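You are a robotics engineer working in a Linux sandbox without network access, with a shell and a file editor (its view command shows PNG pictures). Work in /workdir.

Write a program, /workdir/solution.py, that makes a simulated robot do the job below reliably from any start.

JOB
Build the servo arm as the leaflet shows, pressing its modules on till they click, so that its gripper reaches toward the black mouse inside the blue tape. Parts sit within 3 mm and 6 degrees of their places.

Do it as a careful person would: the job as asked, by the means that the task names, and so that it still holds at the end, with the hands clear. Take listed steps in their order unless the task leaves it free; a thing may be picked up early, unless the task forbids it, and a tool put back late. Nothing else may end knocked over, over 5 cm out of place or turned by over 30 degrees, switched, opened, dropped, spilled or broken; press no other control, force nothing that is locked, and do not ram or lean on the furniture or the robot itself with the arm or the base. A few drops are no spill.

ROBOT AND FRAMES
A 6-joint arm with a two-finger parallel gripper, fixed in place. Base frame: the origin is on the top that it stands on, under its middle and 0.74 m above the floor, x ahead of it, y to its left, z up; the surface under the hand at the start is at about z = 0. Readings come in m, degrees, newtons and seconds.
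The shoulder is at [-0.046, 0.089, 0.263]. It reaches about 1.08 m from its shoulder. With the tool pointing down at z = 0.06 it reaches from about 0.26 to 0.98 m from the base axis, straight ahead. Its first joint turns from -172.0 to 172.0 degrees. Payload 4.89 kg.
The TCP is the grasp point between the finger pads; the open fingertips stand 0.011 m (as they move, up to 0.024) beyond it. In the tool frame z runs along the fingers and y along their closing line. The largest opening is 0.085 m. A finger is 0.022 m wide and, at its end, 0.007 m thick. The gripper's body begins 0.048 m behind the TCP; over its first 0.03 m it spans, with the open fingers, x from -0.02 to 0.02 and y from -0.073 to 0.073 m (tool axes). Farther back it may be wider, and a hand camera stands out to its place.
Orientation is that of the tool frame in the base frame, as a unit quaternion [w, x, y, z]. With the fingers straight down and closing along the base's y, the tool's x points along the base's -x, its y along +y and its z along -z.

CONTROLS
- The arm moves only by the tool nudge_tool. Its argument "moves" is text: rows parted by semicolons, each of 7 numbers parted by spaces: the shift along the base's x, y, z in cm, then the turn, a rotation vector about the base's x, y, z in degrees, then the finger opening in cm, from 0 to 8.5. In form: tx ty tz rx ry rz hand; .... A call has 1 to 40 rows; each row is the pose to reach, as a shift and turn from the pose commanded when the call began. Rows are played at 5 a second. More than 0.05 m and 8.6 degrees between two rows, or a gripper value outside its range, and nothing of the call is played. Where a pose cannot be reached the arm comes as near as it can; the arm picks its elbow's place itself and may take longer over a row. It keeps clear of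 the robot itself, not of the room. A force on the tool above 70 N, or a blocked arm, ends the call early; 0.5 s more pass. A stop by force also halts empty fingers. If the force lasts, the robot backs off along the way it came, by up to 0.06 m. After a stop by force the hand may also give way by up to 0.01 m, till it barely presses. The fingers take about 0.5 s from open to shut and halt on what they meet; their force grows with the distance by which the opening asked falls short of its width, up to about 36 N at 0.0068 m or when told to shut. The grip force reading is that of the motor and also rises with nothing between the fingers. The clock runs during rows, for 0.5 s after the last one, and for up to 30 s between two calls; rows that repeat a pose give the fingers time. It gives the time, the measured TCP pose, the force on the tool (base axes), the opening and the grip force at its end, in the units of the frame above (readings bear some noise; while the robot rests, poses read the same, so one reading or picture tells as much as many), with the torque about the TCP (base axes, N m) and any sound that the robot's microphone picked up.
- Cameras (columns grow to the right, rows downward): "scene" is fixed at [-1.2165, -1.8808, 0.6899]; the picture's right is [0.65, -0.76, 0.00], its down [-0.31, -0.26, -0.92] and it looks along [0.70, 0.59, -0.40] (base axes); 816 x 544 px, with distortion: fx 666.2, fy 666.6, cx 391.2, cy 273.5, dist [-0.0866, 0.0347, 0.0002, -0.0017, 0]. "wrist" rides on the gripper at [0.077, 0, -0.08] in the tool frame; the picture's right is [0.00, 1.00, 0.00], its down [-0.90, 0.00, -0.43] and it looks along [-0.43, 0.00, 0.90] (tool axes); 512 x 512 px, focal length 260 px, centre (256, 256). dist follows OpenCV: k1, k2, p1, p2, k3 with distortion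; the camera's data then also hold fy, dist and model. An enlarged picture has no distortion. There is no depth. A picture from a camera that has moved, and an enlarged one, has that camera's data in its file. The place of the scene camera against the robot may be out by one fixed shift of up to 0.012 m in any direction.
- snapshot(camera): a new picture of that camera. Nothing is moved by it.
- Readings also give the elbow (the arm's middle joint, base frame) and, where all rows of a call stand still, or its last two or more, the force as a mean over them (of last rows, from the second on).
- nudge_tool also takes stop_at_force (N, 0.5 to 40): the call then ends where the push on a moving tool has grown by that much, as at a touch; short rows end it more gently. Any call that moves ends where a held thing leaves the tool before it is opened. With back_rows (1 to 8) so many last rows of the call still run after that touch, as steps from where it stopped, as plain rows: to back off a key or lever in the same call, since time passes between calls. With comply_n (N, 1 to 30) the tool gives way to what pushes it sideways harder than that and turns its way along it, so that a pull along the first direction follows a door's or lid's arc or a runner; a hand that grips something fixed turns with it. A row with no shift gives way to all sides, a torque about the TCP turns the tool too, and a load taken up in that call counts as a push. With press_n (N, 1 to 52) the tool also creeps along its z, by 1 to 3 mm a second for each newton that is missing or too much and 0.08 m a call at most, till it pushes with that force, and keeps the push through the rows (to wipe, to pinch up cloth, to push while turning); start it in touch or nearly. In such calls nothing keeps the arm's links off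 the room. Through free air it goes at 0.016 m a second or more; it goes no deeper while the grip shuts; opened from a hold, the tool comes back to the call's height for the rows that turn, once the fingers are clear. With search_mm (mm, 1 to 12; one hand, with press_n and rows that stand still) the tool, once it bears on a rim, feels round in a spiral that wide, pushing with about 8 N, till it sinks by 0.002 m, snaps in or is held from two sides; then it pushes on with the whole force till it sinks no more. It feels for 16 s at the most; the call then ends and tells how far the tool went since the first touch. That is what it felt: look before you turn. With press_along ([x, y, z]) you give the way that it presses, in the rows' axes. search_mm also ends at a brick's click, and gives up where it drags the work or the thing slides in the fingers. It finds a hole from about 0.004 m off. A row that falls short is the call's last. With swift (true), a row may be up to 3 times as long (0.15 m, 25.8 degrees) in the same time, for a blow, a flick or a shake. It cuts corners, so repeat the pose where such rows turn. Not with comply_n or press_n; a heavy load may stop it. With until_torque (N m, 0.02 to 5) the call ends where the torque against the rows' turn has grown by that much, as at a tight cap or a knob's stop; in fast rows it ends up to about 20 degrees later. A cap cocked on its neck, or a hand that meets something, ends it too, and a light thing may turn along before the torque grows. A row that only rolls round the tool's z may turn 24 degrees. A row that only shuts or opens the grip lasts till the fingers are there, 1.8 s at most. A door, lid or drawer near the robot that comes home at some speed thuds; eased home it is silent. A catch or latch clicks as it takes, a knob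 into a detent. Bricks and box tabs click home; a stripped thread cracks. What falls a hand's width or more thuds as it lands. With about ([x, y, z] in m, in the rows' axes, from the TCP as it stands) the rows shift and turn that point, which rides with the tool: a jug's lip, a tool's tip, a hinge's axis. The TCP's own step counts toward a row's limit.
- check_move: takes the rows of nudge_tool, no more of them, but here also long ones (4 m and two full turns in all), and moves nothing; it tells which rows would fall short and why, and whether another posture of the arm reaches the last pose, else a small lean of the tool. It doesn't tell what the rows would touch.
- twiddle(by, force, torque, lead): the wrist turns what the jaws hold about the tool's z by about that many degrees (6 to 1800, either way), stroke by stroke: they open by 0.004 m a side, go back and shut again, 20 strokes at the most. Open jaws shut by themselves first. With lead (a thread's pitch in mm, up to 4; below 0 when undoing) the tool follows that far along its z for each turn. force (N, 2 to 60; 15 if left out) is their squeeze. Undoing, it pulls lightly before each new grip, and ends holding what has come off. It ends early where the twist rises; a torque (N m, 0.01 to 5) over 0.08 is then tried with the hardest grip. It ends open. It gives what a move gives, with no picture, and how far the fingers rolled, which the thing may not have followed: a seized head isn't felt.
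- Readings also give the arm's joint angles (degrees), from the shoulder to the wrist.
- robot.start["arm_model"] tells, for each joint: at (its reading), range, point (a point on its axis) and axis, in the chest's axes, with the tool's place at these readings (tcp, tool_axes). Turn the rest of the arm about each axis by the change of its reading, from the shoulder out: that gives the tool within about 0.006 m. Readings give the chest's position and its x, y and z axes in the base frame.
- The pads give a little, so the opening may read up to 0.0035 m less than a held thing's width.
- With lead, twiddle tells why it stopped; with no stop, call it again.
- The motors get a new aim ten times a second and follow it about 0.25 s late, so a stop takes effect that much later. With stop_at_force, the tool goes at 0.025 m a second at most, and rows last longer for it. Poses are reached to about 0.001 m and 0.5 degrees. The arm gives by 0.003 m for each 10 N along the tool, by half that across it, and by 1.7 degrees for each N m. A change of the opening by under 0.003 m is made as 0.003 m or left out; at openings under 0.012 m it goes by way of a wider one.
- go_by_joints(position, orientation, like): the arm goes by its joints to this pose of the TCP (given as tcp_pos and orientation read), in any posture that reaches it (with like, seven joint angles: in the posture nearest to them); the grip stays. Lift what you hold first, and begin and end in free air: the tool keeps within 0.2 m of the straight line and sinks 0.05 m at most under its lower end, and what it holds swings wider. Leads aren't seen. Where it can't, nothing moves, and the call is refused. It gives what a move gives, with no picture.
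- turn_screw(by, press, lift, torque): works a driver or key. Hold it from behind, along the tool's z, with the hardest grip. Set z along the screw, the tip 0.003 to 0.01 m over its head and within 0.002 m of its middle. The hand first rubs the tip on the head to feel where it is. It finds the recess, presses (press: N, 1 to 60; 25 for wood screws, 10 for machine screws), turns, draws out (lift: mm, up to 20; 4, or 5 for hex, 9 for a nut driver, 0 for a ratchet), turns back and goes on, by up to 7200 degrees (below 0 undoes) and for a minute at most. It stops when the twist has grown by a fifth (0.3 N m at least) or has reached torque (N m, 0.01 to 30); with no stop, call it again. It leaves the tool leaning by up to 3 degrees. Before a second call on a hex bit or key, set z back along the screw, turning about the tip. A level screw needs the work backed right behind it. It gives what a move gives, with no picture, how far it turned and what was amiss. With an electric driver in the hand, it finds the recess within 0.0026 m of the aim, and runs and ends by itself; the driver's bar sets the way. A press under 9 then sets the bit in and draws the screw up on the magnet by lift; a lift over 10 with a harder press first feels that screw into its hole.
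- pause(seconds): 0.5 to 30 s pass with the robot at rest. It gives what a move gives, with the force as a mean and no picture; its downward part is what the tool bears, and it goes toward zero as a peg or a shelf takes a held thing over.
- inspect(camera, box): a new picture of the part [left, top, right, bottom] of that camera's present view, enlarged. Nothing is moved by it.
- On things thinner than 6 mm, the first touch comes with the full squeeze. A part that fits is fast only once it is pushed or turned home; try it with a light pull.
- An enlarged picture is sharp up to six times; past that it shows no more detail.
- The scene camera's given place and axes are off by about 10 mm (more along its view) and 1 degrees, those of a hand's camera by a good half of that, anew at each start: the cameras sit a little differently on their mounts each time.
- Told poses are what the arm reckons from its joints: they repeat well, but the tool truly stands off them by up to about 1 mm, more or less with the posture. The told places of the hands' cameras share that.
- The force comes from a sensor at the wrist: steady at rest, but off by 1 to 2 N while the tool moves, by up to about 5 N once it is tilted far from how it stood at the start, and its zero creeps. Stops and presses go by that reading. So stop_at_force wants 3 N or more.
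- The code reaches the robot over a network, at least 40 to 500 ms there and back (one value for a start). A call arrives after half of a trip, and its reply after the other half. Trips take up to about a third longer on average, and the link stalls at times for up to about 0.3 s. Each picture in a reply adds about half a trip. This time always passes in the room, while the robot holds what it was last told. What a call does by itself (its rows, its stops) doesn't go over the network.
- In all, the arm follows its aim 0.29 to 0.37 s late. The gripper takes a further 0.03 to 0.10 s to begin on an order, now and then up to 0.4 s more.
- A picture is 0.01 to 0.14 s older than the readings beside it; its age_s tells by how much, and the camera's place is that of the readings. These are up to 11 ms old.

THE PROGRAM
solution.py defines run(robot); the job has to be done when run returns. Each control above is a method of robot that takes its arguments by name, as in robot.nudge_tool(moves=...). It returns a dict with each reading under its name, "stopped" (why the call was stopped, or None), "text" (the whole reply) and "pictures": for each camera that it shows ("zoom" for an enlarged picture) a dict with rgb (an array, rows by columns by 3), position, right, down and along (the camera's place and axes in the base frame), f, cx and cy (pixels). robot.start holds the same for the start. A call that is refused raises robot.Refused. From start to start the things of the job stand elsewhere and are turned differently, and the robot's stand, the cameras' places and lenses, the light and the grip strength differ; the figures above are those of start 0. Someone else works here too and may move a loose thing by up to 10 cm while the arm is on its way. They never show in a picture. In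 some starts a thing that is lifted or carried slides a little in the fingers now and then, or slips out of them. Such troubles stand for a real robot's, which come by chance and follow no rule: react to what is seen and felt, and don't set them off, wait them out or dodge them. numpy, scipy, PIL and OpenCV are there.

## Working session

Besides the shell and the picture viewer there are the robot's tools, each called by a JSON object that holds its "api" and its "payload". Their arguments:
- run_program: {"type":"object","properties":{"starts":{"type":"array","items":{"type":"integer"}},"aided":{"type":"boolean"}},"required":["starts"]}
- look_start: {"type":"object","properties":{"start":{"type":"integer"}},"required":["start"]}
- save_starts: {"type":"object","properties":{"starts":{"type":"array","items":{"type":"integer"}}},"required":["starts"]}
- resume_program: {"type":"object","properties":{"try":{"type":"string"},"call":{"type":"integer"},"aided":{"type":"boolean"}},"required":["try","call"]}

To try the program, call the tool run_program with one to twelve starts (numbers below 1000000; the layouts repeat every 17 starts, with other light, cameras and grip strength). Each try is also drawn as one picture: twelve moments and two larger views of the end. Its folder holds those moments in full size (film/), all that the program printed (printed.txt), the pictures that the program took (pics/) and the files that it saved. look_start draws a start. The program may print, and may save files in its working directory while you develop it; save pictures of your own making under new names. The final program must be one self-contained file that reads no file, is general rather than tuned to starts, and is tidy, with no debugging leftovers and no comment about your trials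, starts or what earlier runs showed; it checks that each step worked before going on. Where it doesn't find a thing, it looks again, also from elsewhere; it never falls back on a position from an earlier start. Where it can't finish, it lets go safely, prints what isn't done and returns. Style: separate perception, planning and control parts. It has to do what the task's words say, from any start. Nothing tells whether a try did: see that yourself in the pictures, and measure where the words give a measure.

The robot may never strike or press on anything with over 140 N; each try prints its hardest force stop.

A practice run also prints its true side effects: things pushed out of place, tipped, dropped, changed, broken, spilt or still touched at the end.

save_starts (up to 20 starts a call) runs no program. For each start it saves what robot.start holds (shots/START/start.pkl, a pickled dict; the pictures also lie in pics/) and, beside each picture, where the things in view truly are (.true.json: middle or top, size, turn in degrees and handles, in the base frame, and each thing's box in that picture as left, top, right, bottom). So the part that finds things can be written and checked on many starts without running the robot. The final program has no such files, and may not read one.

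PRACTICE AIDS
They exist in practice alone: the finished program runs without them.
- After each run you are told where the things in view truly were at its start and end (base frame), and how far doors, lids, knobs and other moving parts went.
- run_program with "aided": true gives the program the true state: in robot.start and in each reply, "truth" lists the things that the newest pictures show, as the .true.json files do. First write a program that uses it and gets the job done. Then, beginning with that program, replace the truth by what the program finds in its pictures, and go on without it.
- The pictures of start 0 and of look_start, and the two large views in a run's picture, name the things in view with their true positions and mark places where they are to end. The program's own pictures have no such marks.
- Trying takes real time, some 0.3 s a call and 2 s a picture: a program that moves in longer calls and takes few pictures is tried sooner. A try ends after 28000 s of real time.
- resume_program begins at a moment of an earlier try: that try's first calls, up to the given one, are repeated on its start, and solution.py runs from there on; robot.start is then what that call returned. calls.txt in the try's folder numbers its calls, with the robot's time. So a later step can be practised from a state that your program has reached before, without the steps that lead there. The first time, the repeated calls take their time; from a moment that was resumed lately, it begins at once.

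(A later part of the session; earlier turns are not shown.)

{"api": "resume_program", "payload": {"try": "038_start5000", "call": 157, "aided": true}}

```text
start 5000: the program ran to its end; ended at 273 s after 0 calls; force stops 1, the hardest at 70 N; side effects: none; picture: runs/041_start5000/film.png
truly, at the start (base frame, m): arm battery middle [0.288, -0.382, 0.013], turned -113.0 degrees; black mouse middle [0.663, -0.21, 0.016], turned -55.0 degrees; servo controller middle [0.374, -0.022, 0.012], turned 142.0 degrees; red stop button middle [0.554, -0.119, 0.013], turned -94.0 degrees; base servo middle [0.942, -0.436, 0.024], turned -115.0 degrees; turntable middle [0.7, -0.742, 0.012], turned 93.0 degrees; shoulder servo middle [0.8, -0.545, 0.024], turned 101.0 degrees; upper arm link middle [0.742, -0.59, 0.039], turned 149.0 degrees; blue elbow servo middle [0.696, -0.526, 0.024], turned 74.0 degrees; forearm tube middle [0.919, -0.573, 0.013], turned 32.0 degrees; counterweight middle [0.527, -0.546, 0.008], turned 154.0 degrees; wrist servo middle [0.459, -0.149, 0.033], turned -79.0 degrees; small gripper middle [0.348, -0.431, 0.06], turned 91.0 degrees; white camera middle [0.494, 0.003, 0.013], turned 40.0 degrees; wooden gripper stand middle [0.332, -0.17, 0.047], turned -45.0 degrees; arm base board middle [0.583, -0.343, 0.019], turned -45.0 degrees
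truly, at the end (base frame, m): arm battery middle [0.546, -0.373, 0.029], turned -45.0 degrees; black mouse middle [0.547, -0.257, 0.03], turned -45.0 degrees; servo controller middle [0.374, -0.022, 0.012], turned 142.0 degrees; red stop button middle [0.489, -0.317, 0.03], turned -137.0 degrees; base servo middle [0.942, -0.436, 0.024], turned -115.0 degrees; turntable middle [0.7, -0.742, 0.012], turned 93.0 degrees; shoulder servo middle [0.8, -0.545, 0.024], turned 101.0 degrees; upper arm link middle [0.742, -0.59, 0.039], turned 149.0 degrees; blue elbow servo middle [0.696, -0.526, 0.024], turned 74.0 degrees; forearm tube middle [0.919, -0.573, 0.013], turned 32.0 degrees; counterweight middle [0.527, -0.546, 0.008], turned 154.0 degrees; wrist servo middle [0.459, -0.149, 0.033], turned -79.0 degrees; small gripper middle [0.348, -0.431, 0.06], turned 91.0 degrees; white camera middle [0.494, 0.003, 0.013], turned 40.0 degrees; green terminal block middle [0.32, 0.041, 0.011], turned -45.0 degrees; round buzzer middle [0.283, 0.007, 0.009], turned -45.0 degrees
time_s: 272.7
tcp_pos: [0.3746, -0.022, 0.0194]
orientation: [0.001, -0.442, 0.897, 0.0]
ft_force: [0.5, 0.1, 0.2]
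mean force: [-0.77, 0.66, 2.88]
ft_torque: [-0.02, 0.04, 0.0]
width: 0.0601
grip_force: 23.6
joint angles: [-29.2, 23.4, 0.0, 154.2, 177.6, 89.9, -81.7]
elbow: [0.211, -0.0759, 0.653]
joints allow a turn about the tool's z of: [250.0, -90.0]
chest position: [0.0002, 0.0, 0.2629]
chest axes: [[1.0, 0.0, 0.0], [0.0, 1.0, 0.0], [0.0, 0.0, 1.0]]
stops so far: 1, the hardest at 70 N
stopped in row 1: the force on the tool passed its limit at 70 N (the readings are from after the stop); the commanded pose is now the measured one
```

{"api": "resume_program", "payload": {"try": "038_start5000", "call": 156, "aided": true}}

```text
start 5000: the program ran to its end; ended at 272 s after 0 calls; force stops 0; side effects: none; picture: runs/042_start5000/film.png
truly, at the start (base frame, m): arm battery middle [0.288, -0.382, 0.013], turned -113.0 degrees; black mouse middle [0.663, -0.21, 0.016], turned -55.0 degrees; servo controller middle [0.374, -0.022, 0.012], turned 142.0 degrees; red stop button middle [0.554, -0.119, 0.013], turned -94.0 degrees; base servo middle [0.942, -0.436, 0.024], turned -115.0 degrees; turntable middle [0.7, -0.742, 0.012], turned 93.0 degrees; shoulder servo middle [0.8, -0.545, 0.024], turned 101.0 degrees; upper arm link middle [0.742, -0.59, 0.039], turned 149.0 degrees; blue elbow servo middle [0.696, -0.526, 0.024], turned 74.0 degrees; forearm tube middle [0.919, -0.573, 0.013], turned 32.0 degrees; counterweight middle [0.527, -0.546, 0.008], turned 154.0 degrees; wrist servo middle [0.459, -0.149, 0.033], turned -79.0 degrees; small gripper middle [0.348, -0.431, 0.06], turned 91.0 degrees; white camera middle [0.494, 0.003, 0.013], turned 40.0 degrees; wooden gripper stand middle [0.332, -0.17, 0.047], turned -45.0 degrees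; arm base board middle [0.583, -0.343, 0.019], turned -45.0 degrees
truly, at the end (base frame, m): arm battery middle [0.546, -0.373, 0.029], turned -45.0 degrees; black mouse middle [0.547, -0.257, 0.03], turned -45.0 degrees; servo controller middle [0.374, -0.022, 0.012], turned 142.0 degrees; red stop button middle [0.489, -0.317, 0.03], turned -137.0 degrees; base servo middle [0.942, -0.436, 0.024], turned -115.0 degrees; turntable middle [0.7, -0.742, 0.012], turned 93.0 degrees; shoulder servo middle [0.8, -0.545, 0.024], turned 101.0 degrees; upper arm link middle [0.742, -0.59, 0.039], turned 149.0 degrees; blue elbow servo middle [0.696, -0.526, 0.024], turned 74.0 degrees; forearm tube middle [0.919, -0.573, 0.013], turned 32.0 degrees; counterweight middle [0.527, -0.546, 0.008], turned 154.0 degrees; wrist servo middle [0.459, -0.149, 0.033], turned -79.0 degrees; small gripper middle [0.348, -0.431, 0.06], turned 91.0 degrees; white camera middle [0.494, 0.003, 0.013], turned 40.0 degrees; green terminal block middle [0.32, 0.041, 0.011], turned -45.0 degrees; round buzzer middle [0.283, 0.007, 0.009], turned -45.0 degrees
time_s: 271.7
tcp_pos: [0.3741, -0.0218, 0.0181]
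orientation: [-0.001, -0.442, 0.897, 0.0]
ft_force: [-0.5, 0.2, -0.2]
ft_torque: [-0.03, -0.07, 0.0]
width: 0.0788
grip_force: 0.1
joint angles: [-29.1, 23.8, 0.0, 154.2, 177.9, 90.1, -81.6]
elbow: [0.2129, -0.0769, 0.652]
joints allow a turn about the tool's z of: [250.0, -90.0]
chest position: [0.0002, 0.0, 0.2629]
chest axes: [[1.0, 0.0, 0.0], [0.0, 1.0, 0.0], [0.0, 0.0, 1.0]]
```

```bash
cd /workdir && sed -n 1,37p runs/039_start5000/log.txt | cut -c1-230; cat src/40_planning.py | sed -n 1,420p
```

```text
[22 37s]    calibrate [0.95 0.98 0.92 0.95 0.95 0.92] [ 584.1  -342.86   -0.4 ] [ -0.05  -0.   -45.08] mount [ 87.22  -2.32 -86.91] (0.7s)
[82 115s]    recognise 117 spots, missing [] (67.7s)
[82 115s] surveyed 7452
[82 115s] advance battery
[85 151s]    examine battery 1.21 [ 0.34  0.   -0.53] [-0.   -0.   -0.05] (0.1s)
[93 164s]    slide_in_hand [ 0.45  0.02 -0.19] [-0.01 -2.63  0.03] (0.0s)
[93 164s]    fit_mate [1.] [-0.37  0.2   0.09] [-0.    0.    0.02] (0.0s)
[95 168s]       {'stop_at_force': 6} h 16.3 [-0.04  0.33] F [ 0.4 -0.1 -1.2] Tz 0.0 w 49.9 []
[96 172s]       {'stop_at_force': 5} h 0.5 [ 0.36 -0.17] F [ 0.1 -0.4  1. ] Tz 0.01 w 49.9 ['stopped in row 14: touch']
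[99 175s]    examine battery 1.19 [-0.01  0.16  0.06] [-0.    0.    0.04] (0.1s)
[99 175s] advance mouse
[102 181s]    examine mouse 0.93 [-0.82  0.45  0.38] [-0.   -0.    0.06] (0.2s)
[110 192s]    fit_mate [0.99] [-0.58  0.07  0.33] [0.01 0.   0.05] (0.1s)
[111 195s]       {'stop_at_force': 6} h 6.1 [ 0.71 -0.  ] F [ 0.1  0.4 -0.8] Tz 0.0 w 51.1 []
[112 197s]       {'stop_at_force': 5} h 0.2 [ 0.31 -0.3 ] F [ 0.5 -1.1  0. ] Tz 0.02 w 51.1 ['stopped in row 8: touch']
[115 200s]    examine mouse 0.93 [-0.18 -0.03  0.39] [-0.   -0.   -0.47] (0.3s)
[115 200s] advance stop button
[118 207s]    examine stop button 0.97 [-0.77 -0.22  0.03] [0. 0. 0.] (0.2s)
[126 219s]    fit_mate [1.] [-0.2   0.22  0.31] [0.   0.01 0.02] (0.1s)
[127 222s]       {'stop_at_force': 6} h 16.0 [ 0.04 -0.1 ] F [0.9 0.3 0.1] Tz 0.01 w 30.0 []
[128 224s]       {'stop_at_force': 5} h 9.7 [ 0.34 -0.4 ] F [0.9 0.3 0.5] Tz 0.02 w 30.0 ['stopped in row 8: touch']
[129 226s]       {'press_n': 7} h 9.5 [ 0.44 -0.7 ] F [-1.7 -0.1  7.3] Tz 0.01 w 30.0 []
[130 228s]       {'press_n': 7} h 9.0 [-0.16 -0.4 ] F [-0.4  1.5  6.1] Tz 0.01 w 30.0 []
[131 231s]       {'press_n': 7} h 8.1 [ 0.04 -0.4 ] F [0.  1.1 5.3] Tz 0.0 w 30.0 []
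[132 233s]       {'press_n': 7} h 1.1 [-0.26 -0.3 ] F [-1.2  1.1  5.7] Tz 0.1 w 30.0 []
[133 235s]       {'press_n': 12} h 0.7 [-0.26 -0.3 ] F [-2.3  2.1 10.7] Tz 0.09 w 30.0 []
[134 237s]       {'press_n': 18} h -0.2 [ 0.04 -0.4 ] F [-4.1  3.7 17. ] Tz 0.15 w 30.0 ['heard: snap']
[137 242s] advance controller
[140 246s]    examine controller 0.87 [-0.56 -0.14  0.4 ] [-0.    0.   -0.05] (0.4s)
[148 263s]    fit_mate [1.] [-0.33 -0.21  0.2 ] [-0.01  0.   -0.03] (0.1s)
[149 265s]       {'stop_at_force': 6} h 16.1 [ 0.47 -0.32] F [ 0.2 -0.1  0.4] Tz 0.0 w 60.1 []
[150 268s]       {'stop_at_force': 5} h 8.6 [ 0.47 -0.02] F [-0.1  0.5  0.4] Tz 0.01 w 60.1 ['stopped in row 9: touch']
[151 270s]       {'press_n': 10} h 1.3 [ 0.37 -0.22] F [-2.1  1.4  7.7] Tz -0.01 w 60.1 []
[152 272s]       {'press_n': 12} h 1.2 [ 0.37 -0.22] F [-2.7  2.3 10.1] Tz -0.02 w 60.1 []
[153 273s]       {'press_n': 18} h 1.1 [ 0.37 -0.22] F [-4.4  4.4 16.5] Tz -0.03 w 60.1 []
[154 275s]       {'press_n': 22} h 0.0 [0.27 0.38] F [-5.7  5.7 21.4] Tz -0.02 w 60.1 ['heard: snap']
[162 287s] advance base servo


# ======================================================================================
# Planning
# ======================================================================================

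HOVER = 60.0                # how far before a grasp the hand stops to look
EASY_REACH = 620.0          # the distance from the shoulder at which the arm moves most freely
PLAY = 1.2                  # by how much a socket can turn on its peg
STANDING = 0.9995           # the cosine of the tilt up to which a part counts as upright


class Kinematics:
    """The arm's joint angles and links for a tool pose, with the elbow up and the wrist down."""

    def __init__(self, start):
        model = start['arm_model']
        points, axes = np.array(model['point']) * 1000, np.array(model['axis'])
        side = axes[1]
        self.shoulder = np.array(start['chest position']) * 1000 + points[0]
        self.offset = (points[6] - points[0]) @ side
        self.upper, self.fore = (np.linalg.norm(np.cross(points[b] - points[a], side)) for a, b in ((1, 3), (3, 4)))
        self.wrist = abs((points[6] - points[4]) @ axes[5])
        self.hand = (np.array(model['tcp']) * 1000 - points[5]) @ axes[6]
        self.limits = np.delete(np.array(model['range']), 2, axis=0) + [3, -3]
        self.limits[1, 0] = -13         # the elbow stays out of the space behind the robot
        self.limits[2] = (9, 157)
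        self.limits[4] = (25, 155)

    def solve(self, tool):
        """Joint angles and the links as (end, end, radius); None where the pose is out of reach."""
        along = tool[:3, 2]
        centre = tool[:3, 3] - self.hand * along
        x, y, _ = centre - self.shoulder
        if np.hypot(x, y) < self.offset + 12:
            return None
        swing = np.degrees(np.arctan2(y, x) - np.arcsin(self.offset / np.hypot(x, y)))
        ahead, side = heading(swing), heading(swing + 90)
        stub = unit(np.array([-along[2] * side[1], along[2] * side[0], along[0] * side[1] - along[1] * side[0]]))
        knuckle = centre - self.wrist * stub
        out, up = (knuckle - self.shoulder) @ ahead, knuckle[2] - self.shoulder[2]
        cosine = (out ** 2 + up ** 2 - self.upper ** 2 - self.fore ** 2) / (2 * self.upper * self.fore)
        if abs(cosine) > 1:
            return None
        bend = np.arccos(cosine)
        lean = np.arctan2(out, up) - np.arctan2(self.fore * np.sin(bend), self.upper + self.fore * cosine)
        pitch = lean + bend - np.arctan2(-stub[2], stub @ ahead)
        roll = np.arctan2(tool[:3, 1] @ stub, -tool[:3, 0] @ stub)
        joints = np.r_[swing, np.degrees([lean, bend, pitch, np.arccos(np.clip(along @ side, -1, 1)), roll])]
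        if (joints < self.limits[:, 0]).any() or (joints > self.limits[:, 1]).any():
            return None
        elbow = self.shoulder + self.upper * (ahead * np.sin(lean) + np.array(Z) * np.cos(lean))
        aside = self.offset * side
        links = [(self.shoulder + aside, elbow + aside, 62), (elbow, elbow + aside, 62), (elbow, knuckle - aside, 50),
                 (knuckle - aside - 20 * side, knuckle, 46), (knuckle - 25 * stub, centre, 44),
                 (centre - 25 * along, centre + 90 * along, 44)]
        return joints, links

    def reaches(self, tool):
        return self.solve(tool) is not None

    def eased(self, tool, roll):
        """A pose close by that takes the joints away from their ends."""
        outward = unit((tool[:3, 3] - self.shoulder) * (1, 1, 0))
        shift = 12 * outward * np.sign(EASY_REACH - self.radius(tool[:3, 3]))
        return shifted(tool, shift) @ pose(yaw=np.clip(roll, -165, 165) - roll)

    def roll(self, tool):
        return self.solve(tool)[0][5]

    def radius(self, points):
        return np.linalg.norm((points - self.shoulder)[..., :2], axis=-1)

    def serves(self, point):
        """Whether a point lies clear of the robot's own base and not far beyond its reach."""
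        return 160 < self.radius(point) < 1170

    def bearing(self, point):
        return np.degrees(np.arctan2(point[1] - self.shoulder[1], point[0] - self.shoulder[0]))

    def coordinates(self, tool):
        """Bearing, radius, height, lean (x, y) and yaw; the yaw follows the last joint's winding."""
        x, y, _ = tool[:3, 3] - self.shoulder
        along = tool[:3, 2]
        lean = unit([along[1], -along[0], 0]) * np.degrees(np.arccos(np.clip(-along[2], -1, 1)))
        bearing, yaw = np.degrees(np.arctan2(y, x)), yaw_of(turn(-lean) @ tool[:3, :3] @ DOWNWARD)
        solved = self.solve(tool)
        wound = solved[0][0] - solved[0][5] if solved else bearing
        return np.array([bearing, np.hypot(x, y), tool[2, 3], lean[0], lean[1], wound + wrap(yaw - wound)])

    def tool_at(self, values):
        bearing, radius, height, lean_x, lean_y, yaw = values
        place = np.r_[self.shoulder[:2] + radius * heading(bearing)[:2], height]
        return pose(place, turn((lean_x, lean_y, 0)) @ turn((0, 0, yaw)) @ DOWNWARD)


@dataclass
class Scene:
    """What the robot knows of the table."""
    table: float                                    # the height below which nothing may go
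    board: np.ndarray = None
    wall: np.ndarray = None                         # a frame whose y axis points out of the free space
    ground: np.ndarray = None                       # the sides of a region that surely is table
    loose: dict = field(default_factory=dict)       # name of a part: its pose
    built: dict = field(default_factory=dict)       # name of a part: its pose on the board
    fixtures: list = field(default_factory=list)    # (shape, pose)
    clutter: np.ndarray = field(default_factory=lambda: np.zeros((0, 3)))
    barred: list = field(default_factory=list)      # poses of the tool that it could not get to

    def structure(self):
        """The board and the parts on it as (shape, pose) in the board's frame."""
        return [(BOARD, np.eye(4))] + [(PARTS[name].shape, place) for name, place in self.built.items()]

    def lying_free(self):
        """The parts on the board that no click holds."""
        return [name for name in self.built if not PARTS[name].clicks]

    def assembly(self):
        """The same as one shape."""
        return Shape(*[Solid(solid.material, apply(place, solid.points))
                       for shape, place in self.structure() for solid in shape.solids])

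    def things(self, without=None):
        """All known things as (shape, pose)."""
        found = [(PARTS[name].shape, place) for name, place in self.loose.items() if name != without] + self.fixtures
        if self.board is not None:
            found += [(shape, self.board @ place) for shape, place in self.structure()]
        return found

    def around(self, point, distance, without=None):
        """The known things that come within about a distance of a point, seen from above."""
        return [(shape, place) for shape, place in self.things(without)
                if np.linalg.norm((apply(place, shape.middle) - point)[:2]) < distance + shape.radius]

    def floors(self, spot, reach):
        """The levels near a spot on which a dropped part may lie, as (middle, reach)."""
        tops = collections.defaultdict(list)
        for solid in self.assembly().solids:
            corners = apply(self.board, solid.points)
            if np.linalg.norm((corners - spot)[:, :2], axis=1).min() < reach or not tops:
                tops[round((solid.high[2] - DECK) / 14)].append(corners)
        found = [(np.r_[spot[:2], self.table], reach)]
        for level, corners in tops.items():
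            low, high = (pick(np.concatenate(corners), 0)[:2] for pick in (np.min, np.max))
            low, high = np.maximum(low - 15, spot[:2] - reach), np.minimum(high + 15, spot[:2] + reach)
            if (low < high).all():
                found.append((np.r_[(low + high) / 2, self.table + DECK + 14 * level], (high - low).max() / 2))
        return found

    def levels(self, point):
        """The heights of the table, and of the board if it lies near a point."""
        over_board = (np.abs(apply(inverse(self.board), point)[:2]) < BOARD.high[:2] + 20).all()
        return [self.table] + [self.table + DECK] * int(over_board)

    def cloud(self, without=None):
        return np.concatenate([apply(place, surface(shape)) for shape, place in self.things(without)] + [self.clutter])

    def before(self, name):
        """The scene as it will be when it is a part's turn."""
        done = list(PARTS)[:list(PARTS).index(name)]
        return replace(self, built={**{other: pose(PARTS[other].seat) for other in done}, **self.built},
                       loose={other: place for other, place in self.loose.items() if other not in done})

    def enclose(self):
        """Bounds the free space by the leaflets' backs, and takes what lies between the known things for table."""
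        corners = np.concatenate([apply(place, shape.corners) for shape, place in self.things()])
        self.wall = self.board @ pose((0, max(apply(inverse(self.board), corners)[:, 1].max(), 380), 0))
        feet = np.concatenate([apply(place, shape.corners) for shape, place in self.things() if shape is not LEAFLET])
        self.ground = ConvexHull(feet[:, :2]).equations

    def note(self, name, place):
        """Takes in where a part was found; what was taken for clutter there is that part."""
        self.loose[name] = place
        lifted = np.c_[self.clutter[:, :2], np.full(len(self.clutter), apply(place, PARTS[name].shape.middle)[2])]
        self.clutter = self.clutter[PARTS[name].shape.gap(apply(inverse(place), lifted)) > 16]

    def true_seat(self, name, seat):
        """A part's seat as the part under it really stands; the play of their joint takes up some of a twist."""
        part = PARTS[name]
        if not part.parent:
            return seat
        under = self.built[part.parent]
        twist = wrap(yaw_of(under), PARTS[part.parent].period)
        error = under @ inverse(pose(PARTS[part.parent].seat, yaw=yaw_of(under) - twist))
        return spun(error @ seat, part.mate, -np.clip(twist, -PLAY, PLAY))

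    def in_the_way(self, name):
        """The loose parts that lie where a part is to go."""
        seated = [(PARTS[name].shape, self.board @ pose(PARTS[name].seat))]
        return [other for other, place in self.loose.items()
                if other != name and overlaps(PARTS[other].shape, place, seated, -4.0)]

    def bars(self, tool):
        return any(is_near(tool, other, 12, 8) for other in self.barred)


def box_gaps(boxes, points):
    """The least distance from each box to some points."""
    if not len(points):
        return np.full(len(boxes), np.inf)
    outside = np.maximum(boxes[:, None, 0] - points, points - boxes[:, None, 1])
    return (np.sqrt((np.maximum(outside, 0) ** 2).sum(2)) + np.minimum(outside.max(2), 0)).min(1)


def distances_to_line(points, first, second):
    share = np.clip((points - first) @ (second - first) / ((second - first) ** 2).sum(), 0, 1)
    return np.linalg.norm(points - first - share[:, None] * (second - first), axis=1)


CORNERS = np.array(list(itertools.product((0, 1), repeat=3)))


def box_corners(boxes, frame):
    return apply(frame, boxes[:, CORNERS, np.arange(3)])


def lowest(boxes, frame):
    return box_corners(boxes, frame)[..., 2].min()


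@dataclass
class Load:
    """A part in the fingers."""
    name: str
    width: float            # between the pads
    hold: np.ndarray        # the part's pose in the tool's frame

    @property
    def shape(self):
        return PARTS[self.name].shape


class Space:
    """Tells how far the hand, its load and the arm keep from the things on the table."""

    def __init__(self, kinematics, scene, without=None):
        self.kinematics, self.scene, self.table = kinematics, scene, scene.table
        cloud = scene.cloud(without)
        self.points = cloud[cloud[:, 0].argsort()]
        self.columns = self.points.T.copy()
        tall = cloud[cloud[:, 2] > 45]
        self.tall = tall[np.unique(np.round(tall / 10), axis=0, return_index=True)[1]]

    def near(self, boxes, frame, within):
        """The least gap between some boxes and the things, counted up to a limit."""
        bounds = np.array([boxes[:, 0].min(0) - within, boxes[:, 1].max(0) + within])
        corners = box_corners(bounds[None], frame)[0]
        low, high = corners.min(0), corners.max(0)
        slab = slice(*np.searchsorted(self.columns[0], (low[0], high[0])))
        _, y, z = self.columns[:, slab]
        close = self.points[slab][(y > low[1]) & (y < high[1]) & (z > low[2]) & (z < high[2])]
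        local = (close - frame[:3, 3]) @ frame[:3, :3]
        return min(box_gaps(boxes, local[((local > bounds[0]) & (local < bounds[1])).all(1)]).min(), within)

    def room(self, tool, opening, load=None, within=30.0):
        """The least gap, counted up to a limit; below zero where the pose is blocked or out of reach."""
        solved = self.kinematics.solve(tool)
        if solved is None:
            return -100.0
        boxes = hand_boxes(opening)
        if lowest(boxes[:2], tool) < self.table + 1.2:
            return -100.0
        gap = min(self.near(boxes[:6], tool, within), self.near(boxes[6:], tool, within),
                  lowest(boxes[4:], tool) - self.table)
        if self.scene.wall is not None:
            gap = min(gap, -box_corners(boxes, inverse(self.scene.wall) @ tool)[..., 1].max())
        for first, second, radius in solved[1][2:]:
            gap = min(gap, min(first[2], second[2]) - radius - self.table)
        for first, second, radius in solved[1]:
            if len(self.tall) and min(first[2], second[2]) - radius - within < self.tall[:, 2].max():
                gap = min(gap, distances_to_line(self.tall, first, second).min() - radius - 6)
        if load is not None:
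            place = tool @ load.hold
            gap = min(gap, self.near(load.shape.bounds, place, within), foot(load.shape, place)[2] - self.table)
        return gap

    def sees(self, eye, spot):
        """Whether nothing tall stands between an eye and a spot."""
        return not len(self.tall) or distances_to_line(self.tall, spot + 40 * unit(eye - spot), eye).min() > 18

    def room_along(self, tools, opening, load=None, needed=-99.0):
        least = np.inf
        for tool in tools:
            least = min(least, self.room(tool, opening, load))
            if least < needed:
                break
        return least


def straight(first, second, spacing=20.0):
    """Poses on the straight way between two poses, without the first."""
    shift, spin = second[:3, 3] - first[:3, 3], turn_of(second[:3, :3] @ first[:3, :3].T)
    count = int(max(np.linalg.norm(shift) / spacing, np.linalg.norm(spin) / 6)) + 1
    return [pose(first[:3, 3] + shift * k / count, turn(spin * k / count) @ first[:3, :3]) for k in range(1, count + 1)]


def arc(kinematics, first, second, height):
    """Poses that rise to a height, swing over and sink again; lower where the reach demands it."""
    start, goal = kinematics.coordinates(first), kinematics.coordinates(second)
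    change = goal - start
    length = np.hypot(np.radians(change[0]) * max(start[1], goal[1]), change[1])
    count = int(max(length / 22, (abs(change[5]) + np.hypot(*change[3:5])) / 6)) + 1
    corners = []
    for share in np.linspace(0, 1, count + 1):
        values = start + share * change
        for level in np.r_[np.arange(height, min(start[2], goal[2]), -12.0), values[2]]:
            tool = kinematics.tool_at(np.r_[values[:2], level, values[3:]])
            if kinematics.reaches(tool):
                corners.append(tool)
                break
        else:
            return None
    corners = [first] + corners + [second]
    legs = [(a, b) for a, b in zip(corners, corners[1:]) if max(difference(a, b)) > 0.01]
    return [tool for a, b in legs for tool in straight(a, b, 25)] or [second]


def arcs(space, first, second, opening, load=None, cruise=0.0, margin=22.0):
    """Ways between two poses: those that keep a margin, the lowest first, and then the roomiest of the others."""
    ends = min(space.room(first, opening, load), space.room(second, opening, load))
    needed = min(margin, ends - 1.5)
    least, tight = min(3.0, needed - 1), []
    for height in max(first[2, 3], second[2, 3], cruise) + np.array([0, 25, 50, 80, 115, 150, 200, 260, 330]):
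        tools = arc(space.kinematics, first, second, height)
        if tools is None:
            continue
        between = [tool for tool in tools if min(np.linalg.norm((tool - end)[:2, 3]) for end in (first, second)) > 35]
        room = space.room_along(tools, opening, load, least)
        if room >= needed and space.room_along(between, opening, load, margin) >= margin:
            yield tools
        elif room > least:
            tight.append((room - height / 100, tools))
    yield from (tools for _, tools in sorted(tight, key=score, reverse=True))


def way_out(space, tool, opening, load):
    """Poses that lead from a pose to one from which the hand can rise, if something overhangs it."""
    needed = min(space.room(tool, opening, load), 10) - 1.5
    for distance in (0, 40, 80, 130):
        options = []
        for angle in range(0, 360, 30 if distance else 360):
            way = straight(tool, shifted(tool, distance * (heading(angle) + (0, 0, 0.15))), 10)
            above = [shifted(way[-1], (0, 0, rise)) for rise in range(20, 240, 20)]
            above = list(itertools.takewhile(space.kinematics.reaches, above))
            room = space.room_along(way + above, opening, load, needed)
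            if room >= needed:
                options.append((room + space.room(way[-1], opening, load), way))
        if options:
            return max(options, key=score)[1]
    return [tool]


def routes(space, first, second, opening, load=None, cruise=0.0):
    """Ways between two poses: arcs from one to the other, or else arcs that begin and end a little aside."""
    direct = arcs(space, first, second, opening, load, cruise)
    best = next(direct, None)
    if best is not None:
        yield best
        yield from direct
    else:
        out, back = (way_out(space, end, opening, load) for end in (first, second))
        for between in arcs(space, out[-1], back[-1], opening, load, cruise):
            yield out + between + back[::-1] + [second]


def attitude(yaw, toward=0.0, lean=0.0):
    """The tool's axes: turned by a yaw, and leaning so that the fingers point toward a bearing."""
    return turn(heading(toward - 90) * lean) @ turn((0, 0, yaw)) @ DOWNWARD


def viewpoints(space, lens, spot, distance, yaw, lean, unhidden=False):
    """Free poses from which the camera sees a spot along the fingers.

    Those come first that are nearest to a wished yaw and lean (outward, leftward), both from the spot's bearing.
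    """
    bearing = space.kinematics.bearing(spot)
    options = itertools.product((0, 50, -50, 100, -100, 180), range(-40, 41, 10), (-30, -20, 0, 20, 30), (0, 90))
    for spin, outward, leftward, farther in sorted(
            options, key=lambda o: abs(o[0]) / 4 + np.hypot(o[1] - lean[0], o[2] - lean[1]) + o[3] / 5):
        slant = np.hypot(outward, leftward)
        axes = attitude(bearing + yaw + spin, bearing + np.degrees(np.arctan2(leftward, outward)), slant)
        away = (distance + farther) / np.cos(np.radians(slant)) ** 0.7
        tool = pose(spot - axes[:, 2] * away - axes @ lens.mount[:3, 3], axes)
        if space.room(tool, FULL_OPENING) >= 20 and (not unhidden or space.sees((tool @ lens.mount)[:3, 3], spot)):
            yield tool


def finger_axes(closing, up, lean=0.0):
    """The tool's axes for closing along a line, with the fingers pointing down but for a lean about that line."""
    along = turn(closing * lean) @ unit(closing * (closing @ up) - up)
    return np.c_[np.cross(closing, along), closing, along]


def pinch_pose(pinch, place, flip):
    """The tool's pose for a pinch on a standing part."""
    axes = finger_axes(np.array(pinch.closing, float) * flip, np.array(Z))
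    return place @ pose(pinch.point, axes) @ pose((0, 0, pinch.depth - tip_reach(pinch.width)))


def lean_cost(lean):
    return np.abs(lean) / 25 + (lean / 40) ** 2


def extremes(values, masks):
    """The least and the greatest of some values within each of several masks."""
    return np.array([np.where(masks, values, 1e3).min(-1), np.where(masks, values, -1e3).max(-1)])


def pad_places(points, up, slack):
    """Where the pads would meet two opposite faces of a part that lies on a table: (cost, width, point).

    All is in the tool's axes, about the part's centroid; the point lies between the fingertips.
    The slack is by how much the faces may be out of square.
    """
    x, y, z = points.T
    slides, tips = (grid.ravel() for grid in np.meshgrid(np.arange(x.min() // 5 + 1, x.max() / 5) * 5,
                                                         np.arange(z.min() + 7, z.max() + 8, 3.5)))
    aside, behind = np.abs(x - slides[:, None]), tips[:, None] - z
    met = (aside < 10) & (behind > 1) & (behind < 36)
    sides, inner = extremes(y, (aside < 12.5) & (behind > -1.5)), extremes(y, met & (aside < 6))
```

```bash
cd /workdir && sed -n 420,720p src/40_planning.py
```

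```text
    sides, inner = extremes(y, (aside < 12.5) & (behind > -1.5)), extremes(y, met & (aside < 6))
    widths, spots = sides[1] - sides[0], np.c_[slides, sides.mean(0), tips]
    floor_gaps = spots @ up - 11 * abs(up[0]) - (widths / 2 + 12) * abs(up[1]) - (points @ up).min()
    good = (np.abs(sides - inner).max(0) < slack) & (widths > 7) & (widths < 74) & (floor_gaps > 2.2)
    faces = [met[good] & (np.abs(y - side[good, None]) < slack + 0.4) for side in sides]
    bounds = np.array([[extremes(values, face) for values in (x, z)] for face in faces])
    low, high = bounds[:, :, 0].max(0), bounds[:, :, 1].min(0)
    size, lever = np.linalg.norm(np.maximum(high - low, 0), axis=0), np.linalg.norm(low + high, axis=0) / 2
    costs = (30 + 1.5 * lever) / np.maximum(size, 1) + np.maximum(4 - floor_gaps[good], 0) / 2
    firm = (high - low > -0.5).all(0) & (size > 6) & (lever < 4 * size)
    return sorted(zip(costs[firm], widths[good][firm], spots[good][firm]), key=score)


def stretches(values):
    """The ranges along the closing line that are tried: all of a part, or the two ends of a long one."""
    low, high = values.min() - 20, values.max() + 20
    return [(low, high)] if high - low < 150 else [(low, low + 70), (high - 70, high)]


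def closing_lines(part, up, rough):
    """The lines along which the fingers may close on a part, each with the width that it must have, if any."""
    if rough:
        ways = itertools.product(range(0, 180, 15), (0, -0.18, 0.18))
        return [(unit(heading(angle) + (0, 0, rise)) @ laid(part.shape, up)[:3, :3], None) for angle, rise in ways]
    lines = [(np.array(line, float), None) for line in (X, Y, Z)]
    if part.round_piece:
        axis, diameter = part.round_piece
        lines += [(turn(np.multiply(axis, angle)) @ Y, diameter) for angle in range(15, 180, 15) if angle != 90]
    return [(line, wanted) for line, wanted in lines if abs(line @ up) < 0.6]


@functools.cache
def grips(name, up, rough):
    """All ways to hold a part that lies with some direction up: (cost, width, the tool's pose in its frame).

    Rough grips need not be square to its faces; they are good only for dragging it.
    """
    part, up, found = PARTS[name], unit(up), []
    for (closing, wanted), lean in itertools.product(closing_lines(part, up, rough), np.arange(-67.5, 68, 7.5)):
        axes = finger_axes(closing, up, lean)
        points = (surface(part.shape) - part.shape.centroid) @ axes
        for low, high in stretches(points[:, 1]):
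            piece, chosen = points[(points[:, 1] > low) & (points[:, 1] < high)], []
            for cost, width, spot in pad_places(piece, up @ axes, 6.0 if rough else 0.3):
                fits = abs(width - (wanted or width)) < 1 and low + 12 < spot[1] - width / 2 < high - 12 - width
                alike = [other for wide, other in chosen if abs(wide - width) < 8]
                if fits and len(alike) < 5 and all(np.linalg.norm(spot - other) > 9 for other in alike):
                    chosen.append((width, spot))
                    tool = pose(part.shape.centroid, axes) @ pose(spot - (0, 0, tip_reach(width)))
                    cost += lean_cost(lean) + 5 * abs(closing @ up) + abs(spot[1]) / 10
                    found += [(cost, width, tool @ pose(yaw=yaw)) for yaw in (0, 180)]
    return sorted(found, key=score)


def grips_at(name, place, rough=False):
    return [(cost, width, place @ tool) for cost, width, tool in grips(name, tuple(place[2, :3].round(2)), rough)]


@dataclass
class Pick:
    """How to take a part: the tool's pose, the opening on the way in, and the gap that leaves."""
    load: Load
    tool: np.ndarray
    opening: float
    room: float
    rough: bool = False

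    @property
    def hover(self):
        return self.tool @ pose((0, 0, -HOVER))


def plan_pick(space, name, place, width, tool):
    """The best opening for taking a part with the tool at a pose; None if the hand has no room."""
    if not space.kinematics.reaches(tool) or space.scene.bars(tool):
        return None
    own = apply(inverse(tool) @ place, surface(PARTS[name].shape))
    shut_room = space.room(tool, width)
    if shut_room < 1 or box_gaps(hand_boxes(width)[2:], own).min() < 0:
        return None
    best, way = None, [tool @ pose((0, 0, -back)) for back in (0, 15, 35, HOVER)]
    for extra in (18, 12, 8, 5):
        opening = min(width + extra, FULL_OPENING)
        swept = hand_boxes(opening)
        swept[:, 0, 2] -= HOVER
        if box_gaps(swept, own).min() < 1.5:
            continue
        room = min(space.room_along(way, opening, needed=1.0), shut_room, extra / 2)
        if room > 1.0 and (best is None or room > best.room):
            best = Pick(Load(name, width, inverse(tool) @ place), tool, opening, room)
        if room >= extra / 2:
            break
    return best


def seat_room(space, load, seat):
    """The hand's room as it puts a load on its seat, opens and draws back."""
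    tool = space.scene.board @ seat @ inverse(load.hold)
    way = [tool, shifted(tool, (0, 0, 20)), shifted(tool, (0, 0, 50)), tool @ pose((0, 0, -HOVER))]
    return -1.0 if space.scene.bars(tool) else space.room_along(way, load.width + 8, needed=0.8)


def seatings(space, name, place):
    """Ways to take and seat a standing part with the tool upright: (cost, pick, the part's pose on the board)."""
    part = PARTS[name]
    turns = [(spin, 1) for spin in np.arange(0, 360, part.period)] if part.period < 180 else [(0, 1), (0, -1)]
    for (rank, pinch), (spin, flip) in itertools.product(enumerate(part.pinches), turns):
        start = place @ pose(yaw=spin)
        pick = plan_pick(space, name, start, pinch.width, pinch_pose(pinch, start, flip))
        end_spins = [spin] if part.shape.words else np.arange(0, 360, max(part.period, 90))
        for seat in [pose(part.seat, yaw=end_spin) for end_spin in end_spins if pick]:
            room = seat_room(space, pick.load, seat)
            if room < 0.8:
                continue
            tool = space.scene.board @ seat @ inverse(pick.load.hold)
            rolls = np.array([space.kinematics.roll(pick.tool), space.kinematics.roll(tool)])
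            cost = abs(rolls[0] - rolls[1]) / 200 + np.maximum(abs(rolls) - 160, 0).sum() / 2
            room_above = space.room(shifted(tool, (0, 0, 45)), pinch.width + 8)
            cost -= min(pick.room, 7) + 0.5 * min(room, 4) + 0.1 * room_above
            cost += 1.5 * rank * (not part.round_piece) + max(abs(rolls[1]) - 120, 0) * part.keyed_unseen
            yield cost, pick, seat


def plan_seating(space, name, place):
    """The best way to take a part to its seat: (pick, the part's pose on the board), or None."""
    if place[2, 2] < STANDING:
        return None
    best = min(seatings(space, name, place), key=score, default=None)
    if best is None and not PARTS[name].clicks and len(space.scene.built) > list(PARTS).index(name):
        return plan_slipping_in(space, name, place)
    return best and best[1:]


def plan_slipping_in(space, name, place):
    """Like plan_seating, but with the tool leaning, for a part that has to go back under the built arm."""
    seat = pose(PARTS[name].seat)
    for _, width, tool in grips_at(name, place):
        if seat_room(space, Load(name, width, inverse(tool) @ place), seat) > 2:
            pick = plan_pick(space, name, place, width, tool)
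            if pick:
                return pick, seat
    return None


def free_spots(space, shape, near, count=24):
    """Spots on the table with room for a shape; best are the roomy ones near a point and in easy reach."""
    scene = space.scene
    spots = Grid.about(scene.board, 640, 20.0).all_points().reshape(-1, 3)
    spots = spots[(spots[:, :2] @ scene.ground[:, :2].T + scene.ground[:, 2]).max(1) < 0]
    clear = KDTree(space.points[:, :2]).query(spots[:, :2])[0] - (shape.high - shape.low)[:2].min() / 2
    awkward = np.maximum(abs(space.kinematics.radius(spots) - EASY_REACH) - 230, 0)
    cost = np.linalg.norm(spots - near, axis=1) / 90 - np.minimum(clear, 65) / 9 + awkward / 25
    chosen = []
    for spot in spots[clear > 18][np.argsort(cost[clear > 18])]:
        if len(chosen) < count and all(np.linalg.norm(spot - other) > 45 for other in chosen):
            chosen.append(spot)
    return chosen


def improves(before, after):
    """Whether a part has come much nearer to standing, by the cosines of its tilts."""
    return after > min(before + 0.2, 0.99)


def best_release(load, standing):
    """How best to let a load go on the table so that it stands, or comes nearer to it: (cost, up, up at rest)."""
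    ups, ends = topples(load.shape)
    seen = ups @ load.hold[:3, :3].T
    floor = (apply(load.hold, load.shape.corners) @ seen.T).min(0)
    gaps = [(box_corners(hand_boxes(load.width + extra), np.eye(4)) @ seen.T).min(1) - floor for extra in (0, 12)]
    gaps = np.minimum(*gaps)
    tipping = angle_between(ups, ends)
    costs = 7 * (1 - ends[:, 2]) + 4 * (ends[:, 2] < 0.99) + 20 * ~improves(standing, ends[:, 2])
    costs += (tipping > 1) * (3 + tipping / 7) + lean_cost(angle_between(seen, -np.array(Z))) + 5 * np.abs(seen[:, 1])
    able = (gaps[:4].min(0) > 1.8) & (gaps[4:].min(0) > 5) & (seen[:, 2] < -0.38) & (np.abs(seen[:, 1]) < 0.72)
    best = np.where(able & (ends[:, 2] > standing - 0.2), costs, np.inf)
    return best.min(), ups[best.argmin()], ends[best.argmin()]


def transfers(space, name, place):
    """Ways to take a part and let it go nearer to standing, about the best first: (pick, up, up at rest)."""
    options = []
    for cost, width, tool in grips_at(name, place):
        if space.kinematics.reaches(tool):
            more, up, end = best_release(Load(name, width, inverse(tool) @ place), place[2, 2])
            options += [(cost + more, width, tool, up, end)] * int(np.isfinite(more))
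    waiting = []
    for cost, width, tool, up, end in sorted(options, key=score):
        while waiting and waiting[0][0] <= cost:
            yield waiting.pop(0)[1:]
        pick = plan_pick(space, name, place, width, tool)
        if pick:
            waiting = sorted(waiting + [(cost + max(6 - pick.room, 0), pick, up, end)], key=score)
    yield from (option[1:] for option in waiting)


def plan_transfer(space, name, place, accept):
    """Takes a part and lays it down elsewhere: (pick, (its pose when let go, its pose at rest)), or None."""
    shape, refused = PARTS[name].shape, set()
    spots = free_spots(space, shape, foot(shape, place))
    for pick, up, end in itertools.islice(transfers(space, name, place), 30):
        held, budget = laid(shape, up), 12
        fallen = toppled(shape, held, end)
        for spot in spots:
            options = []
            for there in (pose(spot, yaw=yaw) for yaw in range(0, 360, 30)):
                tool, final = there @ held @ inverse(pick.load.hold), there @ fallen
                key = (*spot, *final[:2, :3].round(1).ravel())
                if key in refused or space.scene.bars(tool) or not space.kinematics.reaches(tool):
                    continue
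                clear = min(space.near(shape.bounds, each, 50) for each in (there @ held, final))
                way = [tool @ pose((0, 0, -back)) for back in (0, 30, HOVER)] + [shifted(tool, (0, 0, 30))]
                if clear > 18 and space.room_along(way, pick.load.width + 12, needed=4) >= 4:
                    spun = abs(space.kinematics.roll(tool) - space.kinematics.roll(pick.tool))
                    options.append((spun / 15 - clear, key, there @ held, final))
            for _, key, goal, final in sorted(options, key=score)[:3]:
                if accept(final):
                    return pick, (goal, final)
                refused.add(key)
                budget -= 1
            if budget <= 0:
                break
    return None


def easy_to_seat(space, name, place):
    return place[2, 2] > STANDING and any(pick.room >= 4 and space.room(pick.hover, pick.opening) >= 15
                                          for _, pick, _ in seatings(space, name, place))


def plan_remedy(kinematics, scene, name):
    """A transfer that brings a part to where it can be seated from, or at least be brought nearer to standing."""
    now, then = Space(kinematics, scene, name), Space(kinematics, scene.before(name), name)

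    def accept(place):
        if place[2, 2] > STANDING:
            return easy_to_seat(then, name, place)
        return any(improves(place[2, 2], end[2]) for _, _, end in itertools.islice(transfers(now, name, place), 3))

    return plan_transfer(now, name, scene.loose[name], accept)


def plan_drag(space, name, place):
    """For a part that no firm grip gets at: a rough pick, and the shift that drags it to a better spot."""
    shape, ground, spot = PARTS[name].shape, space.scene.ground, foot(PARTS[name].shape, place)

    def drawback(shift):
        awkward = max(abs(space.kinematics.radius(spot + shift) - EASY_REACH) - 200, 0)
        outside = max((ground[:, :2] @ (spot + shift)[:2] + ground[:, 2]).max(), 0)
        return awkward + 2 * outside - space.near(shape.bounds, shifted(place, shift), 60) / 2

    def steps(start, shift):
        return straight(start, shifted(start, shift), 10)

    needed = space.near(shape.bounds, place, 5) - 1
    shifts = sorted((length * heading(angle) for length in (35, 70) for angle in range(0, 360, 20)), key=drawback)
    shifts = [shift for shift in shifts if drawback(shift) < drawback(np.zeros(3)) - 8
              and all(space.near(shape.bounds, step, 5) >= needed for step in steps(place, shift))]
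    for _, width, tool in grips_at(name, place, rough=True) if shifts else ():
        pick = plan_pick(space, name, place, width, tool)
        for shift in shifts if pick else ():
            if space.room_along(steps(tool, shift) + [shifted(pick.hover, shift)], pick.opening, needed=1) > 1:
                return replace(pick, rough=True), shift
    return None


def blocker(kinematics, scene, name):
    """A neighbour that can be moved, and without which a part could be taken; None if there is none."""
    movable = scene.loose | {other: scene.board @ scene.built[other] for other in scene.lying_free()}
    distances = {other: difference(place, scene.loose[name])[0] for other, place in movable.items() if other != name}
    for other in sorted((other for other in distances if distances[other] < 170), key=distances.get):
        built = {key: seat for key, seat in scene.built.items() if key != other}
        freed = replace(scene, built=built, loose={key: place for key, place in scene.loose.items() if key != other})
        if next(transfers(Space(kinematics, freed, name), name, scene.loose[name]), None) and \
                plan_remedy(kinematics, replace(freed, loose={**scene.loose, other: movable[other]}), other):
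            return other
    return None


def plan_push(space, name, place):
    """The tool's pose with its shut fingertips on top of a part, over its socket; None if there is no room."""
    part = PARTS[name]
    above = np.r_[part.mate[:2], part.shape.high[2] + 10]
    top = above - np.array(Z) * part.shape.cast(above, -np.array([Z], float))[0][0]
    own, options = apply(place, surface(part.shape)), []
    for yaw in range(0, 360, 90):
        tool = place @ pose(top, attitude(yaw)) @ pose((0, 0, -tip_reach(0)))
        proud = -box_gaps(hand_boxes(0), apply(inverse(tool), own)).min()
        room = space.room_along([shifted(tool, (0, 0, up)) for up in (0, 30)], 0)
        if room > 2 and proud < 0.6:
            options.append((room - abs(space.kinematics.roll(tool)) / 30, tool))
    return max(options, key=score)[1] if options else None
```

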